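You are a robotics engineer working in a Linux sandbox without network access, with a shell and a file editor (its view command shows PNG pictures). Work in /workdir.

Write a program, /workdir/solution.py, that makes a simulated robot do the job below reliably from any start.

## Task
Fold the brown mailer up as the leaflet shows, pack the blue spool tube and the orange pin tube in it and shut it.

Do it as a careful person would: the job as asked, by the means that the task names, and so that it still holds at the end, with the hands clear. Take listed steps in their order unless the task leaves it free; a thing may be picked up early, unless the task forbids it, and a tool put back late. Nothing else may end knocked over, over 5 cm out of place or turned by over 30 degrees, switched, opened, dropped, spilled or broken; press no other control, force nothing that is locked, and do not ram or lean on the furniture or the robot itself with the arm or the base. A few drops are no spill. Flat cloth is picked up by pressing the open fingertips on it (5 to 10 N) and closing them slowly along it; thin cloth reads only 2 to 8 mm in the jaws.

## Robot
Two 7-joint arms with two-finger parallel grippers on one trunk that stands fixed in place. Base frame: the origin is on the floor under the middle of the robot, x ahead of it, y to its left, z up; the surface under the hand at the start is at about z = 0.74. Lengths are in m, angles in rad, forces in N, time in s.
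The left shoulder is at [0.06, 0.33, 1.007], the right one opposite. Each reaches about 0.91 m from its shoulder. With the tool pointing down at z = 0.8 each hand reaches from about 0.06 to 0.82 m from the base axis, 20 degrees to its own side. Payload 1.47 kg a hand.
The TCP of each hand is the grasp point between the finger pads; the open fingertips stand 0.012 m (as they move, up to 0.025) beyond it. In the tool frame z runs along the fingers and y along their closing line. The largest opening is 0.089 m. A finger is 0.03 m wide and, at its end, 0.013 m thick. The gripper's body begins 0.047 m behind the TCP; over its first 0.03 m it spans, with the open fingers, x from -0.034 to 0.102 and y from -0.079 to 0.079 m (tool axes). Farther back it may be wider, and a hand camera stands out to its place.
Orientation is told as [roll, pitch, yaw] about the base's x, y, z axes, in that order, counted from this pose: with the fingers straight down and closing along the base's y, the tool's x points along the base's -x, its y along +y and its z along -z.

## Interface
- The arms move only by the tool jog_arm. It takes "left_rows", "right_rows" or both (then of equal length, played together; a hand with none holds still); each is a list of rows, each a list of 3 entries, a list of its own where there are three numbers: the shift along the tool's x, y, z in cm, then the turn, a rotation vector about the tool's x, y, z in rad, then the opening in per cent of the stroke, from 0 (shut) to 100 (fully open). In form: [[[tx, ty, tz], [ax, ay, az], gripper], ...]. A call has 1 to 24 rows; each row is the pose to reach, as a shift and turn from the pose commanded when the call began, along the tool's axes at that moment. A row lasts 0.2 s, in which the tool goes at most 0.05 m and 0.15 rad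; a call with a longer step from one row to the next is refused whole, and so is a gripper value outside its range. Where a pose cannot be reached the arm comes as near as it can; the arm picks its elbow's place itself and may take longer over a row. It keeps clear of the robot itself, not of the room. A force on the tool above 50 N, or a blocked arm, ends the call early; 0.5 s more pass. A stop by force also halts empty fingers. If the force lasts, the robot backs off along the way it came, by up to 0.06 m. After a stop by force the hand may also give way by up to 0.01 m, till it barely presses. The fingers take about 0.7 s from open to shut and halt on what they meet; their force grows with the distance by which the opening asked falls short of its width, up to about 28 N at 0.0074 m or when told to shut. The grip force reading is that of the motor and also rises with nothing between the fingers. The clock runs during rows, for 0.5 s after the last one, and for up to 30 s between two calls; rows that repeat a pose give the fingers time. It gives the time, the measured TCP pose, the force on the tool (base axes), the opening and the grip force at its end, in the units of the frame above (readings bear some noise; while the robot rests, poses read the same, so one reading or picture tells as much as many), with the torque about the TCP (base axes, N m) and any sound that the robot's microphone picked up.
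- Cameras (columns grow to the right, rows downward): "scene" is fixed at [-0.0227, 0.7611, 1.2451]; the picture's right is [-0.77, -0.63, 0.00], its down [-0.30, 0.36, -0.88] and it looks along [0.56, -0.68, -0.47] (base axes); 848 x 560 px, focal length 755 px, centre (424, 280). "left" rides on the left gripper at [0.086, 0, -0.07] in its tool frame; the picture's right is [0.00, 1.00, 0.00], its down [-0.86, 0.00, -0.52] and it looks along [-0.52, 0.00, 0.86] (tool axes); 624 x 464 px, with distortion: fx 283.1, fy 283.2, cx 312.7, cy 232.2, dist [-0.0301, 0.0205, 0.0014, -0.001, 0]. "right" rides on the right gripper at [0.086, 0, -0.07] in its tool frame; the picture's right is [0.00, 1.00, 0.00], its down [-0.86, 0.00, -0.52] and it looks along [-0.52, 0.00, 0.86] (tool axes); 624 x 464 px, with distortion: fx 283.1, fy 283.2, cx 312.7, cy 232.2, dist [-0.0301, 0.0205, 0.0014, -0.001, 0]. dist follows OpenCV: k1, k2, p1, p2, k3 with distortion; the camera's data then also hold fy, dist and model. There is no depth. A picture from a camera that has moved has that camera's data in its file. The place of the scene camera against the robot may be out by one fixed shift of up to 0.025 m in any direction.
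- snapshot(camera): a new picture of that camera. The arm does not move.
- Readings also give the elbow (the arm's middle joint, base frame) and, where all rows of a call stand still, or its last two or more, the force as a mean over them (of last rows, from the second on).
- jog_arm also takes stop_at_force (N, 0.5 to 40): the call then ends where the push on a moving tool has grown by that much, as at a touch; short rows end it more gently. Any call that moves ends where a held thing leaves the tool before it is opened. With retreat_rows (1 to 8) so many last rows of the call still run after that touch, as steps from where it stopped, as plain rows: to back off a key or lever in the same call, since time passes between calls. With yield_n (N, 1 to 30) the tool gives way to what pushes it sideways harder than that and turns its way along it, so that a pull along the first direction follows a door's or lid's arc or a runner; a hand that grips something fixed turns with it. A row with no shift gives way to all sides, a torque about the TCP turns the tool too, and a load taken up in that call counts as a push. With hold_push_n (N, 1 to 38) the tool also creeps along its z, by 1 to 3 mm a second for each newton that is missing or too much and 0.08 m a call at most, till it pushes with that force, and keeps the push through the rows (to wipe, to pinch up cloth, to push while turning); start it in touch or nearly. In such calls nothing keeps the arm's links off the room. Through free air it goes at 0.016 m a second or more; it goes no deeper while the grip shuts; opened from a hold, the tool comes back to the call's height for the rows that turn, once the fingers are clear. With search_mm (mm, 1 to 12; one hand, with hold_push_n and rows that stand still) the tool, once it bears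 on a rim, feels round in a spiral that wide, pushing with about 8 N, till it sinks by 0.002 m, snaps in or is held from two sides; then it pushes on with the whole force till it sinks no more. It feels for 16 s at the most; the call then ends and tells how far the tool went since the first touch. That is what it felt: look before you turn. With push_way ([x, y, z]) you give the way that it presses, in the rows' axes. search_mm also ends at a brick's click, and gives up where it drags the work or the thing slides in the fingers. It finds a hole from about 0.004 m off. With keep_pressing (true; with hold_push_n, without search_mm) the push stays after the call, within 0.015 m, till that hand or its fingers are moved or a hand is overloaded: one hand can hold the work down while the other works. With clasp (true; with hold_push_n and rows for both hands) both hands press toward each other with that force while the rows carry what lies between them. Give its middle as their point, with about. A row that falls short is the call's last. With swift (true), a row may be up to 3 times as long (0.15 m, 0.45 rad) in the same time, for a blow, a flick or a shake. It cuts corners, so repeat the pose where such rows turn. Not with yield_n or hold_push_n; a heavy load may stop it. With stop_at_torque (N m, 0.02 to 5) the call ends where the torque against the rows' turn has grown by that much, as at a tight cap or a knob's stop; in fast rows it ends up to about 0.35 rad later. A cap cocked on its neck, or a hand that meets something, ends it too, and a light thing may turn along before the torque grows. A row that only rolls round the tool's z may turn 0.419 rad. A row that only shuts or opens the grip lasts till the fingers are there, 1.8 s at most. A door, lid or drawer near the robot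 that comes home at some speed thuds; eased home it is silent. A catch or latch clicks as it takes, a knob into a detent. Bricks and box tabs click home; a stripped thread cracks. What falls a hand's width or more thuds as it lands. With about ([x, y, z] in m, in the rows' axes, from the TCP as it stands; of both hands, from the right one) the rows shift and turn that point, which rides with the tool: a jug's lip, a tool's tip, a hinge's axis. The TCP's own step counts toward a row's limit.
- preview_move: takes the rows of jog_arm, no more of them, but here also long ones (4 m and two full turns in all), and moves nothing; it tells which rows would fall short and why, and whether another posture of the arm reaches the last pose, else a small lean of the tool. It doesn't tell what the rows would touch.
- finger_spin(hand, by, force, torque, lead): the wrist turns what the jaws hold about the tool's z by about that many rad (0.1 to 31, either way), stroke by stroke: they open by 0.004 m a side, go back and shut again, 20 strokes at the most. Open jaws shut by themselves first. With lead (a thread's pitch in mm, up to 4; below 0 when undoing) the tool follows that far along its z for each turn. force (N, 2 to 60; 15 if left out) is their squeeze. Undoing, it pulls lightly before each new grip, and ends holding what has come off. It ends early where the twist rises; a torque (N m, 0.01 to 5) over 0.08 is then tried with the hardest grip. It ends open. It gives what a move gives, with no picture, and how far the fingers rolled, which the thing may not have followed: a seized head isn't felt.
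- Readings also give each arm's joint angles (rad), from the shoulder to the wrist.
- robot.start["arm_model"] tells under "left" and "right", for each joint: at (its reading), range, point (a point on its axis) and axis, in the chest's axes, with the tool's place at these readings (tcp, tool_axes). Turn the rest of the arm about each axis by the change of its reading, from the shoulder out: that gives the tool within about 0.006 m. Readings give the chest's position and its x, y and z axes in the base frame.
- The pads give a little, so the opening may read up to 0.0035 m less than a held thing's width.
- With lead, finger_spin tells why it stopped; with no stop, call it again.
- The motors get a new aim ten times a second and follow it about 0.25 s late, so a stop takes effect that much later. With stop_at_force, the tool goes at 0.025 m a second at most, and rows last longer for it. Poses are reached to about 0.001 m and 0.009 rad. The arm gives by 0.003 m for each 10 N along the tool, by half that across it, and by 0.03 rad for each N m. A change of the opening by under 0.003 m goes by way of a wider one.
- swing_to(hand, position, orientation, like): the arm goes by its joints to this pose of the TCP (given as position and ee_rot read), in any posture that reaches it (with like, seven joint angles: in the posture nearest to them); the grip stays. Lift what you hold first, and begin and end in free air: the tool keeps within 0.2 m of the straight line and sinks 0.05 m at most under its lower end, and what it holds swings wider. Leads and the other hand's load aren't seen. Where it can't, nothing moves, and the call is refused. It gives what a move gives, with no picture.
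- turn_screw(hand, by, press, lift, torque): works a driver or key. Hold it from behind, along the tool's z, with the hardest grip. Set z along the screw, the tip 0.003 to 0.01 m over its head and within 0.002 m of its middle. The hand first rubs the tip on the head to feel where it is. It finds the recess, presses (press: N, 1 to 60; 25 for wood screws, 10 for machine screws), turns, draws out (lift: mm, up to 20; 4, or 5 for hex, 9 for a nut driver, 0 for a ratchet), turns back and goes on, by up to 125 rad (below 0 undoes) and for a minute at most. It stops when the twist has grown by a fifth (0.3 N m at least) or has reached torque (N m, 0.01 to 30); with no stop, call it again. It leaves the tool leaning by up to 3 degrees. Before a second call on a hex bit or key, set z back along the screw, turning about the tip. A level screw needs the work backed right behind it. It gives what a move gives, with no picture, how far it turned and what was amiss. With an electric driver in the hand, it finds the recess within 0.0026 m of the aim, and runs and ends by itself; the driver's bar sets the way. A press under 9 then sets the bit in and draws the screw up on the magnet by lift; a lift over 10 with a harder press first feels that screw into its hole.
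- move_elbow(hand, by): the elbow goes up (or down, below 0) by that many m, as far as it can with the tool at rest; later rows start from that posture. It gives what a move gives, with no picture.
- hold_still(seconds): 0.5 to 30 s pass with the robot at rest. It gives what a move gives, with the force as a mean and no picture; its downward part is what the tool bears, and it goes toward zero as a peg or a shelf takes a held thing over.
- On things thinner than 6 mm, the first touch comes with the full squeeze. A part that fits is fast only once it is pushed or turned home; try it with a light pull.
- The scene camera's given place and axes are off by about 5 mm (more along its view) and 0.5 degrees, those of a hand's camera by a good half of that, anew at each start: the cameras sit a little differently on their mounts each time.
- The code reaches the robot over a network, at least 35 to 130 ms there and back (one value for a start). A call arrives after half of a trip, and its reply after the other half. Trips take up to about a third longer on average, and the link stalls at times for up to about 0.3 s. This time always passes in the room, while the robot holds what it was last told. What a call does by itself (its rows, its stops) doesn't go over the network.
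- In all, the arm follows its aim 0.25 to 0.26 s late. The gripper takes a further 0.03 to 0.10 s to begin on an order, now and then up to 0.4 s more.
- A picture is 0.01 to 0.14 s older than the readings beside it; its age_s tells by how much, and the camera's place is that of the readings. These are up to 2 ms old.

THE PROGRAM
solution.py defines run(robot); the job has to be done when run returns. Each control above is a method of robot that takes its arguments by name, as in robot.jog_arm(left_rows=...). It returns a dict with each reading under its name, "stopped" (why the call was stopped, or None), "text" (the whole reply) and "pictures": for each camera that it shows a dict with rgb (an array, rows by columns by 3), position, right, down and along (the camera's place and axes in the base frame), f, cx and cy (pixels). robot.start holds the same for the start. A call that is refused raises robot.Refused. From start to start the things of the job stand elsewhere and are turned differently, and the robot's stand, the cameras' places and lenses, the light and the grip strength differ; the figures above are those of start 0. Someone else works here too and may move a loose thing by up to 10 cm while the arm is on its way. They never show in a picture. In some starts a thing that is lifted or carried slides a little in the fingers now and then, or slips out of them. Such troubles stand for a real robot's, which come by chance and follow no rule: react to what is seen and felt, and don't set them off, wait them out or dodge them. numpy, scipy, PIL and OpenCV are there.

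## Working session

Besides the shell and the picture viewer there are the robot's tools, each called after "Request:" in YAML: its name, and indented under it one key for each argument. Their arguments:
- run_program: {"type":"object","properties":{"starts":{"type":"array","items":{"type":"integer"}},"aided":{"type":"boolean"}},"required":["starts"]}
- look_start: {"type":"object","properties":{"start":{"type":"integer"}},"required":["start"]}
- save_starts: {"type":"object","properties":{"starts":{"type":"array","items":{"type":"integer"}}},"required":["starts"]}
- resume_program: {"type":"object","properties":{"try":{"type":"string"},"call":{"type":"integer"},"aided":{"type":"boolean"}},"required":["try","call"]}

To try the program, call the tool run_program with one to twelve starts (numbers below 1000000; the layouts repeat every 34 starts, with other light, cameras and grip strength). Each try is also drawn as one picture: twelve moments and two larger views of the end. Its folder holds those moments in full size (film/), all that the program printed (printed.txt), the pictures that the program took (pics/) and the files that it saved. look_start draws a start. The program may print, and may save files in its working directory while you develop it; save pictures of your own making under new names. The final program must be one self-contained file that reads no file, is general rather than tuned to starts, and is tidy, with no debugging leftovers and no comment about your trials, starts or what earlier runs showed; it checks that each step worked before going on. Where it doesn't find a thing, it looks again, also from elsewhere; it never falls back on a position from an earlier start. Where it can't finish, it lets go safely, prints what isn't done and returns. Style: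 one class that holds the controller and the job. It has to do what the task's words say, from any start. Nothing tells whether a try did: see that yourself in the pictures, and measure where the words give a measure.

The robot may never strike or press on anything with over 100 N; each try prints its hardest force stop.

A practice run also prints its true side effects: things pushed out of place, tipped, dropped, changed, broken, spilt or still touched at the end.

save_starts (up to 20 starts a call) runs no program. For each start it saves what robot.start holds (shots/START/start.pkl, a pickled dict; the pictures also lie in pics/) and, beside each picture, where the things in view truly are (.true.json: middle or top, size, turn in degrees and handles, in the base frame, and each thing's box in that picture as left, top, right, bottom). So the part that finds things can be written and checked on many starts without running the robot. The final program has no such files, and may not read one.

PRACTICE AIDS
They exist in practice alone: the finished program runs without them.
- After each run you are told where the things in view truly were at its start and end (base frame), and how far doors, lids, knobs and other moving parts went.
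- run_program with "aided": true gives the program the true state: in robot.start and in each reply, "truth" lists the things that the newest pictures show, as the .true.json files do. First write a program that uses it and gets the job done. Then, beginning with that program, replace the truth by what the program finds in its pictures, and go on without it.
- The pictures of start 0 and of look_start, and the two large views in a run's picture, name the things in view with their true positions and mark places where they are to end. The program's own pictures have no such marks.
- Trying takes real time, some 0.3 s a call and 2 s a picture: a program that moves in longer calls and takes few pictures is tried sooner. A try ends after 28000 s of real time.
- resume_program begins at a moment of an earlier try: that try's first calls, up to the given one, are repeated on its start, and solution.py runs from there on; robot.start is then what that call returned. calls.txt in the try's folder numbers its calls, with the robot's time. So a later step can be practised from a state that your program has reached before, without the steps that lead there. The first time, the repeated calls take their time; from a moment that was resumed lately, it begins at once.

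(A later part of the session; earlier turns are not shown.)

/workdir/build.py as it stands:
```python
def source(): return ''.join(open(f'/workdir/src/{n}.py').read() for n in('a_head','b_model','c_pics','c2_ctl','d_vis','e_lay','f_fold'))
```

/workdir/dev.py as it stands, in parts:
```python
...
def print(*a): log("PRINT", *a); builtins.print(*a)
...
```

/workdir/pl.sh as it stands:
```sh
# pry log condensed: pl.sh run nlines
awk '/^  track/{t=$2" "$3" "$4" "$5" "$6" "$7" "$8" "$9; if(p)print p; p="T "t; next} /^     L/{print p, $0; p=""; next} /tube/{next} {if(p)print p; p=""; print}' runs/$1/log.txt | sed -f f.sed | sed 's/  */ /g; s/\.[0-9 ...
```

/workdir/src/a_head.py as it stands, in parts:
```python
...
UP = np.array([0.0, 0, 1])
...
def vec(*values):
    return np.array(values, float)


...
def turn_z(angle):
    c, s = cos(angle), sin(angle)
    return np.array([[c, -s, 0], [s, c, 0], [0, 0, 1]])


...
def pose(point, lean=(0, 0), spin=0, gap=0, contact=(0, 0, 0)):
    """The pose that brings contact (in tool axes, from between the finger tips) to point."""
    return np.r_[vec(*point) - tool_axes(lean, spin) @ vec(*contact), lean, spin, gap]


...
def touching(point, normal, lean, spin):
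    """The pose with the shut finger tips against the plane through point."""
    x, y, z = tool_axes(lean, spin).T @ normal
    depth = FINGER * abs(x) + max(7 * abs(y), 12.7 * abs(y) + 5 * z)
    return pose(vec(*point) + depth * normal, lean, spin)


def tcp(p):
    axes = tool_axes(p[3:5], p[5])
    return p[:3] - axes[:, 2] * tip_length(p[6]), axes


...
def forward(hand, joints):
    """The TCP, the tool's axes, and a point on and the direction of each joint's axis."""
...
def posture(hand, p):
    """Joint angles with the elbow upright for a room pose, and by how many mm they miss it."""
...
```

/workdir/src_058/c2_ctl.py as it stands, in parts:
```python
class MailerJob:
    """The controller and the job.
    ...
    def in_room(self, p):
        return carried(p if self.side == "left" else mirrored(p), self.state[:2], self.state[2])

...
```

```bash
cd /workdir; sh pl.sh 059_start14 45; sh pl.sh 059_start22 40
```

```text
== 0 find the things t=0 real=0
 survey 14 (28 492 2) err(1 -0 0) tilt1 sh0.93
 edge 347 sides [-565. 625.] home [-40. 412. 0.] mounts (-0 1 2 -0 -0 -0) (-0 -0 3 0 -0 0) (-8 2 -10 -0 -0 0)
== 1 lay out the blank t=14 real=18
> park l 14
> lay_out l 38
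T 46 (36 496 3) err(2 -0 -0) tilt1 L (70 833 4) foot 236 rel 0 lF(-0 0 -1) (89 61 116 89) rF(-0 0 -1) (183 234 24 79)
T 54 (37 497 4) err(1 -0 -0) tilt1 L (70 833 5) foot 235 rel 1 lF(-0 4 6) (164 69 7 90) rF(0 -0 -0) (183 232 24 78)
T 59 (34 495 3) err(1 -0 -0) tilt1 L (69 831 4) foot 236 rel 0 lF(2 9 3) (164 64 7 90) rF(-2 -6 2) (185 234 25 78)
T 67 (29 492 2) err(1 0 -0) tilt1 L (68 828 4) foot 236 rel 1 lF(4 24 3) (163 64 8 92) rF(-3 -23 9) (185 239 24 80)
T 73 (24 489 1) err(1 -0 0) tilt1 L (68 828 5) foot 237 rel 4 lF(4 33 6) (163 63 8 93) rF(-3 -32 13) (185 246 24 81)
 85 pry:1013 lF(0 1 -1) g0 rF(0 -3 4) g0 row 11 (left hand): the arm was blocked (hand on something outside)
 SETBACK row 11 (left hand): the arm was blocked (hand on something outside)
T 92 (13 489 -1) err(2 -0 -0) tilt1 L (66 830 5) foot 239 rel 6 lF(1 -1 -0) (137 42 149 94) rF(-0 -1 0) (211 242 148 84)
> lay_out l 92
T 98 (13 489 -1) err(2 -0 -0) tilt1 L (66 830 5) foot 239 rel 6 lF(0 -1 0) (96 68 117 90) rF(1 1 0) (185 256 23 80)
T 106 (12 489 -1) err(1 -0 -0) tilt1 L (66 830 5) foot 239 rel 6 lF(-0 3 5) (165 71 7 90) rF(1 -0 -0) (186 256 24 80)
T 110 (12 488 -1) err(2 -0 -0) sh0.88 L (66 829 5) foot 239 rel 6 lF(1 4 6) (164 64 7 90) rF(1 0 0) (186 257 23 80)
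T 116 (6 486 -2) err(1 -0 -0) sh0.88 L (65 827 5) foot 239 rel 7 lF(4 17 4) (163 63 8 92) rF(-1 -13 8) (186 260 25 81)
T 122 (-0 486 -3) err(1 -0 -0) sh0.89 L (65 827 5) foot 240 rel 8 lF(3 28 4) (163 63 8 93) rF(-2 -29 16) (186 265 25 83)
T 130 (-5 483 -5) err(1 -0 -0) sh0.88 L (66 827 6) foot 242 rel 11 lF(-1 33 5) (163 62 8 93) rF(-1 -33 21) (185 276 25 85)
T 136 (-6 479 -6) err(2 0 -0) sh0.89 L (66 824 7) foot 243 rel 13 lF(-0 33 5) (163 63 8 92) rF(1 -28 21) (183 285 25 86)
T 143 (-9 473 -6) err(1 0 0) tilt1 L (65 821 8) foot 246 rel 15 lF(-1 30 6) (163 63 8 92) rF(4 -27 22) (181 293 25 86)
T 146 (-8 471 -6) err(1 -0 0) tilt1 L (63 822 9) foot 248 rel 16 lF(-1 8 14) (173 39 8 90) rF(3 -15 17) (180 298 25 86)
 survey 173 (-21 470 -9) err(1 -0 0) sh0.94
 edge 347 sides [-565. 625.] home [-40. 410. 0.] mounts (-1 2 3 -0 -0 -0) (-0 -0 2 0 -0 0) (-8 2 -12 -0 -0 0)
T 173 (-21 470 -9) err(1 -0 0) sh0.94 L (63 822 9) foot 251 rel 19 old lF(0 -0 -0) (-147 -16 220 100) rF(0 -1 0) (149 35 220 100)
> lay_out l 173
T 182 (-17 473 -8) err(1 -0 0) sh0.93 L (61 829 11) foot 252 rel 20 lF(-0 0 1) (93 63 116 89) rF(-0 -1 1) (186 316 24 79)
T 190 (-17 473 -9) err(1 -0 0) sh0.91 L (61 830 11) foot 253 rel 20 lF(-0 3 4) (166 71 7 90) rF(-0 -1 -1) (186 317 24 79)
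T 194 (-18 473 -9) err(0 -0 -0) sh0.91 L (61 829 11) foot 253 rel 20 lF(2 5 6) (165 64 7 90) rF(-0 -1 1) (186 317 24 79)
T 198 (-24 470 -10) err(1 -0 -0) sh0.91 L (60 826 11) foot 254 rel 21 lF(1 9 4) (165 64 7 91) rF(0 -8 4) (185 323 25 80)
T 203 (-29 468 -11) err(1 -0 -0) sh0.92 L (59 825 11) foot 256 rel 22 lF(0 16 5) (165 63 7 92) rF(1 -16 8) (182 331 25 82)
T 207 (-34 466 -12) err(1 0 0) sh0.92 L (59 824 12) foot 258 rel 25 lF(-1 17 6) (164 63 7 92) rF(1 -14 8) (180 339 25 83)
T 210 (-38 463 -13) err(1 -0 0) sh0.92 L (58 822 12) foot 260 rel 26 lF(-1 18 7) (164 63 7 92) rF(2 -15 9) (176 347 25 84)
T 213 (-43 459 -15) err(1 -0 -0) sh0.93 L (58 820 13) foot 263 rel 28 lF(-1 18 6) (164 63 8 92) rF(2 -16 9) (171 356 25 86)
T 216 (-47 455 -16) err(1 -0 -0) sh0.92 L (58 817 14) foot 265 rel 30 lF(-1 16 7) (165 63 7 92) rF(1 -15 11) (167 365 25 87)
T 220 (-52 452 -17) err(1 -1 0) sh0.92 L (57 815 15) foot 269 rel 33 lF(-1 15 7) (164 63 7 92) rF(2 -13 12) (162 374 25 88)
T 224 (-58 448 -19) err(0 -0 0) sh0.92 L (55 812 16) foot 271 rel 35 lF(-0 21 4) (164 63 7 92) rF(4 -14 13) (158 381 25 90)
T 229 (-64 446 -19) err(0 -1 0) sh0.93 L (53 811 16) foot 274 rel 36 lF(-1 28 4) (165 63 8 91) rF(3 -25 17) (156 385 25 91)
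T 231 (-63 447 -19) err(1 -0 0) sh0.93 L (53 813 16) foot 275 rel 36 lF(-1 10 14) (168 45 8 90) rF(1 -18 14) (156 387 24 91)
 survey 260 (-63 448 -19) err(1 -0 0) sh0.95
 edge 347 sides [-565. 625.] home [-40. 395. 0.] mounts (-0 2 2 0 -0 -0) (-0 -1 2 0 -0 0) (-9 2 -11 -0 -0 0)
T 260 (-63 448 -19) err(1 -0 0) sh0.96 L (53 813 16) foot 274 rel 36 old lF(-0 0 0) (-152 -21 220 110) rF(-0 0 -0) (130 80 220 110)
> lay_out l 260
== 0 find the things t=0 real=0
 survey 14 (-184 481 -29) err(-1 0 0) tilt1 sh0.93
 edge 347 sides [-620. 585.] home [-40. 400. 0.] mounts (-1 1 1 -0 0 -0) (0 1 -0 0 -0 -0) (6 -0 -1 0 0 0)
== 1 lay out the blank t=14 real=27
> park l 14
> park l 36
> lay_out l 54
T 64 (-143 496 -18) err(-0 1 0) sh0.91 L (-46 790 -15) foot 213 rel 4 rF(-0 0 -0) (115 58 116 101) lF(-1 -1 1) (181 187 24 91)
T 72 (-136 496 -17) err(0 0 -0) sh0.87 L (-46 791 -15) foot 212 rel 2 rF(0 3 5) (169 73 7 92) lF(0 -0 -0) (183 189 24 93)
T 76 (-134 496 -16) err(-0 0 0) sh0.88 L (-46 791 -15) foot 211 rel 1 rF(-0 3 5) (169 67 7 91) lF(1 -1 -0) (182 191 23 93)
T 79 (-128 494 -14) err(-0 0 0) sh0.86 L (-46 789 -15) foot 209 rel -0 rF(-0 3 6) (170 64 7 92) lF(-1 -1 2) (183 196 25 95)
T 83 (-125 490 -13) err(-0 1 0) sh0.85 L (-46 787 -15) foot 210 rel -1 rF(-1 5 5) (170 64 7 91) lF(0 -3 4) (183 203 24 96)
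T 86 (-119 485 -12) err(0 0 -0) sh0.82 L (-45 786 -16) foot 213 rel -4 rF(-3 6 6) (170 64 7 92) lF(1 -4 2) (184 212 24 97)
T 90 (-113 480 -10) err(0 0 0) sh0.84 L (-44 784 -16) foot 215 rel -6 rF(-2 6 5) (170 64 7 92) lF(-0 -3 2) (186 221 24 99)
T 93 (-110 476 -9) err(-1 2 0) sh0.85 L (-42 781 -16) foot 217 rel -6 rF(-1 4 7) (168 63 7 91) lF(-1 -1 3) (186 227 25 100)
T 97 (-105 468 -9) err(-0 1 -0) sh0.84 L (-40 774 -16) foot 217 rel -7 rF(-1 4 6) (169 64 7 91) lF(1 -3 3) (190 236 24 100)
T 100 (-101 462 -7) err(-0 0 0) tilt1 L (-39 771 -16) foot 219 rel -8 rF(-3 5 5) (169 64 7 91) lF(-0 -5 7) (190 244 24 102)
T 104 (-94 461 -6) err(0 1 0) tilt1 L (-37 772 -16) foot 221 rel -10 rF(-1 7 9) (169 63 7 92) lF(1 -6 6) (189 251 24 103)
T 108 (-85 458 -4) err(0 0 -0) tilt1 L (-37 773 -16) foot 224 rel -12 rF(-3 10 3) (171 64 7 92) lF(1 -6 5) (189 259 24 105)
T 111 (-76 456 -1) err(-0 0 0) tilt1 L (-37 774 -15) foot 226 rel -13 rF(1 6 7) (173 63 7 93) lF(1 -4 4) (189 269 25 108)
T 115 (-65 454 0) err(-0 0 0) tilt1 L (-35 775 -15) foot 229 rel -15 rF(-5 8 3) (176 63 7 93) lF(-0 -6 6) (188 278 24 110)
T 118 (-52 448 0) err(-0 0 -0) tilt1 L (-25 770 -15) foot 230 rel -16 rF(-1 7 7) (180 63 7 91) lF(-1 -5 8) (199 287 23 110)
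T 122 (-43 430 -1) err(-0 0 0) tilt1 L (-21 745 -10) foot 219 rel -8 rF(-0 4 8) (182 62 7 88) lF(-1 -3 2) (220 295 23 108)
T 126 (-37 424 -1) err(-0 0 0) sh0.78 L (-19 739 -9) foot 219 rel -8 rF(-2 3 7) (181 63 7 91) lF(1 -2 2) (224 303 24 109)
T 130 (-31 420 0) err(-0 0 0) sh0.77 L (-18 737 -9) foot 221 rel -9 rF(-3 6 6) (177 63 7 91) lF(1 -2 3) (223 312 24 110)
T 133 (-28 416 0) err(-0 0 -0) sh0.78 L (-18 731 -7) foot 219 rel -8 rF(-3 3 7) (175 63 7 91) lF(-0 -0 1) (223 318 22 110)
T 136 (-22 409 1) err(-0 0 0) sh0.77 L (-18 724 -5) foot 218 rel -6 rF(-1 3 6) (175 63 7 91) lF(-1 0 -0) (225 327 24 111)
T 140 (-17 403 1) err(-0 0 -0) sh0.76 L (-18 716 -4) foot 216 rel -6 rF(-1 3 6) (174 63 7 91) lF(1 -0 0) (227 334 24 111)
T 143 (-12 398 2) err(-0 -0 -0) sh0.75 L (-18 710 -2) foot 216 rel -5 rF(-2 2 6) (172 63 7 91) lF(-0 -1 1) (228 344 24 112)
T 146 (-6 392 3) err(-0 0 0) sh0.76 L (-19 703 0) foot 215 rel -3 rF(-1 4 6) (172 63 7 91) lF(0 0 0) (229 353 23 113)
T 150 (-1 386 4) err(-0 -0 0) sh0.76 L (-19 696 1) foot 213 rel -3 rF(-1 4 6) (172 63 7 91) lF(0 1 -1) (228 362 24 114)
T 153 (4 381 5) err(-0 -0 0) sh0.74 L (-19 690 2) foot 213 rel -3 rF(-2 2 6) (170 63 7 91) lF(0 0 0) (229 372 23 115)
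T 157 (9 376 5) err(-0 -0 -0) sh0.75 L (-19 684 4) foot 212 rel -2 rF(-1 3 6) (170 63 7 91) lF(1 1 0) (228 380 24 115)
T 160 (15 372 6) err(-0 0 -0) sh0.74 L (-19 678 5) foot 211 rel -2 rF(-2 3 6) (170 63 7 91) lF(0 0 0) (227 388 24 116)
T 164 (20 367 7) err(-0 0 -0) sh0.75 L (-19 672 7) foot 210 rel -1 rF(-0 4 7) (170 63 7 91) lF(1 0 -0) (225 397 24 117)
T 167 (26 363 8) err(-0 -0 -0) sh0.76 L (-18 666 8) foot 210 rel -1 rF(-2 3 6) (170 63 7 91) lF(-1 0 -0) (223 406 24 118)
T 171 (31 358 9) err(-0 0 0) sh0.76 L (-18 660 9) foot 209 rel -0 rF(-1 4 7) (170 63 7 91) lF(-0 -0 1) (223 414 24 119)
T 174 (39 354 10) err(-0 0 -0) sh0.76 L (-18 654 11) foot 209 rel 0 rF(-2 3 6) (171 63 7 91) lF(1 -1 -0) (220 426 24 120)
T 178 (44 351 11) err(-0 1 -0) sh0.77 L (-17 650 12) foot 209 rel 0 rF(-2 3 6) (170 63 7 91) lF(-0 -1 -0) (216 434 24 121)
T 181 (51 347 12) err(0 0 -0) sh0.78 L (-17 645 13) foot 209 rel 0 rF(-1 4 6) (170 63 7 91) lF(0 1 1) (214 442 24 122)
```

```bash
cd /workdir; cat > t29.py <<'E'
import build,geo
exec(build.source())
np.set_printoptions(precision=1,suppress=True,linewidth=200)
def segd(a,b,c,d):
    u=np.linspace(0,1,12)[:,None];return np.linalg.norm((a+(b-a)*u)[:,None]-(c+(d-c)*u)[None],axis=2).min()
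for l0,l1,hx,pl,ps,px in ((-8,15,166,(22,-12),80,165),(-8,22,166,(22,-12),80,165),(-4,22,166,(25,-8),70,165)):
  print(l0,l1,hx,pl,ps,px)
  for st,foot in (((-92,465,-3),210),((36,496,3),238),((-136,496,-16),210)):
    j=MailerJob.__new__(MailerJob);j.side='left';j.state=np.r_[st,np.zeros(16)]
    stop=j.in_room(pose((px,foot+3,24),pl,ps));piv=vec(-129,186,0);out=[]
    for th in (0,15,30,50):
        j.state[:3]=np.r_[st[:2],st[2]-th]+(turn_z(st[2])-turn_z(st[2]-th))@piv
        f=j.in_room(touching((hx,62 if th else 76,0),UP,(np.interp(th,(0,30),(l0,l1)),-4),-90))
        ql,el=posture('left',f);qr,er=posture('right',stop);A,B=forward('left',ql)[2],forward('right',qr)[2]
        out.append('e %.0f %.0f q7 %.2f'%(el,er,ql[6])+' hh %.0f'%geo.hh((*tcp(f),0),(*tcp(stop),0))[0]+' a %.3f'%min(segd(A[i],A[k],B[a],B[b]) for i,k in((3,4),(5,6)) for a,b in((3,4),(5,6))))
    print('  ',st,' | '.join(out))
E
python3 t29.py
```

```text
-8 15 166 (22, -12) 80 165
   (-92, 465, -3) e 0 0 q7 -2.60 hh 12 a 0.128 | e 0 0 q7 -2.55 hh 104 a 0.183 | e 0 0 q7 -2.45 hh 183 a 0.254 | e 0 0 q7 -2.68 hh 273 a 0.370
   (36, 496, 3) e 0 0 q7 -2.34 hh 38 a 0.139 | e 0 0 q7 -2.40 hh 131 a 0.181 | e 0 0 q7 -2.41 hh 207 a 0.230 | e 0 0 q7 -2.59 hh 290 a 0.336
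   (-136, 496, -16) e 0 0 q7 -2.92 hh 12 a 0.134 | e 0 0 q7 -2.87 hh 104 a 0.193 | e 0 0 q7 -2.70 hh 183 a 0.267 | e 8 0 q7 -3.05 hh 273 a 0.386
-8 22 166 (22, -12) 80 165
   (-92, 465, -3) e 0 0 q7 -2.60 hh 12 a 0.128 | e 0 0 q7 -2.47 hh 104 a 0.178 | e 0 0 q7 -2.31 hh 183 a 0.252 | e 0 0 q7 -2.40 hh 272 a 0.371
   (36, 496, 3) e 0 0 q7 -2.34 hh 38 a 0.139 | e 0 0 q7 -2.36 hh 131 a 0.173 | e 0 0 q7 -2.33 hh 209 a 0.214 | e 0 0 q7 -2.42 hh 291 a 0.334
   (-136, 496, -16) e 0 0 q7 -2.92 hh 12 a 0.134 | e 0 0 q7 -2.75 hh 104 a 0.188 | e 0 0 q7 -2.47 hh 183 a 0.265 | e 0 0 q7 -2.56 hh 272 a 0.388
-4 22 166 (25, -8) 70 165
   (-92, 465, -3) e 0 0 q7 -2.50 hh 20 a 0.135 | e 0 0 q7 -2.43 hh 114 a 0.197 | e 0 0 q7 -2.31 hh 197 a 0.270 | e 0 0 q7 -2.40 hh 290 a 0.388
   (36, 496, 3) e 0 0 q7 -2.29 hh 46 a 0.150 | e 0 0 q7 -2.34 hh 141 a 0.179 | e 0 0 q7 -2.33 hh 223 a 0.220 | e 0 0 q7 -2.42 hh 316 a 0.340
   (-136, 496, -16) e 0 0 q7 -2.80 hh 20 a 0.139 | e 0 0 q7 -2.69 hh 114 a 0.202 | e 0 0 q7 -2.47 hh 197 a 0.283 | e 0 0 q7 -2.56 hh 290 a 0.404
```

```bash
cd /workdir; ls; wc -l src/*
```

```text
__pycache__
a.pkl
avg.npy
b.pkl
build.py
calls.py
col.pkl
core0.py
core1.py
dev.py
dry.py
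dry2.py
e1.py
e2.py
e3.py
e4.py
e5.py
e6.py
e7.py
e8.py
e9.py
ed.py
f.sed
flatfit.pkl
geo.py
j.py
kin.py
lg.sh
mk.py
mk2.py
mont.py
opt.py
pics
pl.sh
rect.py
rp.py
runs
shots
sl.sh
solution.py
src
src_044
src_049
src_054
src_058
start0
steps.py
steps_v1.py
t1.py
t10.py
t11.py
t12.py
t13.py
t14.py
t15.py
t16.py
t17.py
t18.py
t19.py
t2.py
t20.py
t21.py
t22.py
t23.py
t24.py
t25.py
t26.py
t27.py
t28.py
t29.py
t3.py
t4.py
t5.py
t6.py
t7.py
t8.py
t9.py
tr.py
view
vt.py
x1.py
x2.py
x3.py
x4.py
x5.py
x6.py
x7.py
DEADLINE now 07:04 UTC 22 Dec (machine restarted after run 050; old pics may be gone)
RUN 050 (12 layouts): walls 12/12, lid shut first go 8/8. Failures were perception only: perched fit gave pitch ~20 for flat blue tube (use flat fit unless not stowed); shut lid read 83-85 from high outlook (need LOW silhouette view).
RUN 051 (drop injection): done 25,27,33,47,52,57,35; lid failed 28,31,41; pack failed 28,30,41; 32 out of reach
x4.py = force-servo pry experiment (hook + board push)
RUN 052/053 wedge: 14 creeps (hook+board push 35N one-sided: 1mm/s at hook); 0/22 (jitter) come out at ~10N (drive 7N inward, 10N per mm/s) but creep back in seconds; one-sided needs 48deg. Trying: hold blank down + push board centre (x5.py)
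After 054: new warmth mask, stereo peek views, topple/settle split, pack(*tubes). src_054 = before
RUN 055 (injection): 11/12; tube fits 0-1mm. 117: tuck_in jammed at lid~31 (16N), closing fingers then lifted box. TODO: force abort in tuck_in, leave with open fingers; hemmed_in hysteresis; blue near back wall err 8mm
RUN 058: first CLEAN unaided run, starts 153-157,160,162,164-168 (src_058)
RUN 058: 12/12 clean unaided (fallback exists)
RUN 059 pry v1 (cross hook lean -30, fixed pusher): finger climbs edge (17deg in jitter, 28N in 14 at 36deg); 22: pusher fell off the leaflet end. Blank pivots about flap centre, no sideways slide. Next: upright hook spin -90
  238 src/a_head.py
   85 src/b_model.py
  186 src/c2_ctl.py
  212 src/c_pics.py
  144 src/d_vis.py
  399 src/e_lay.py
  449 src/f_fold.py
 1713 total
```

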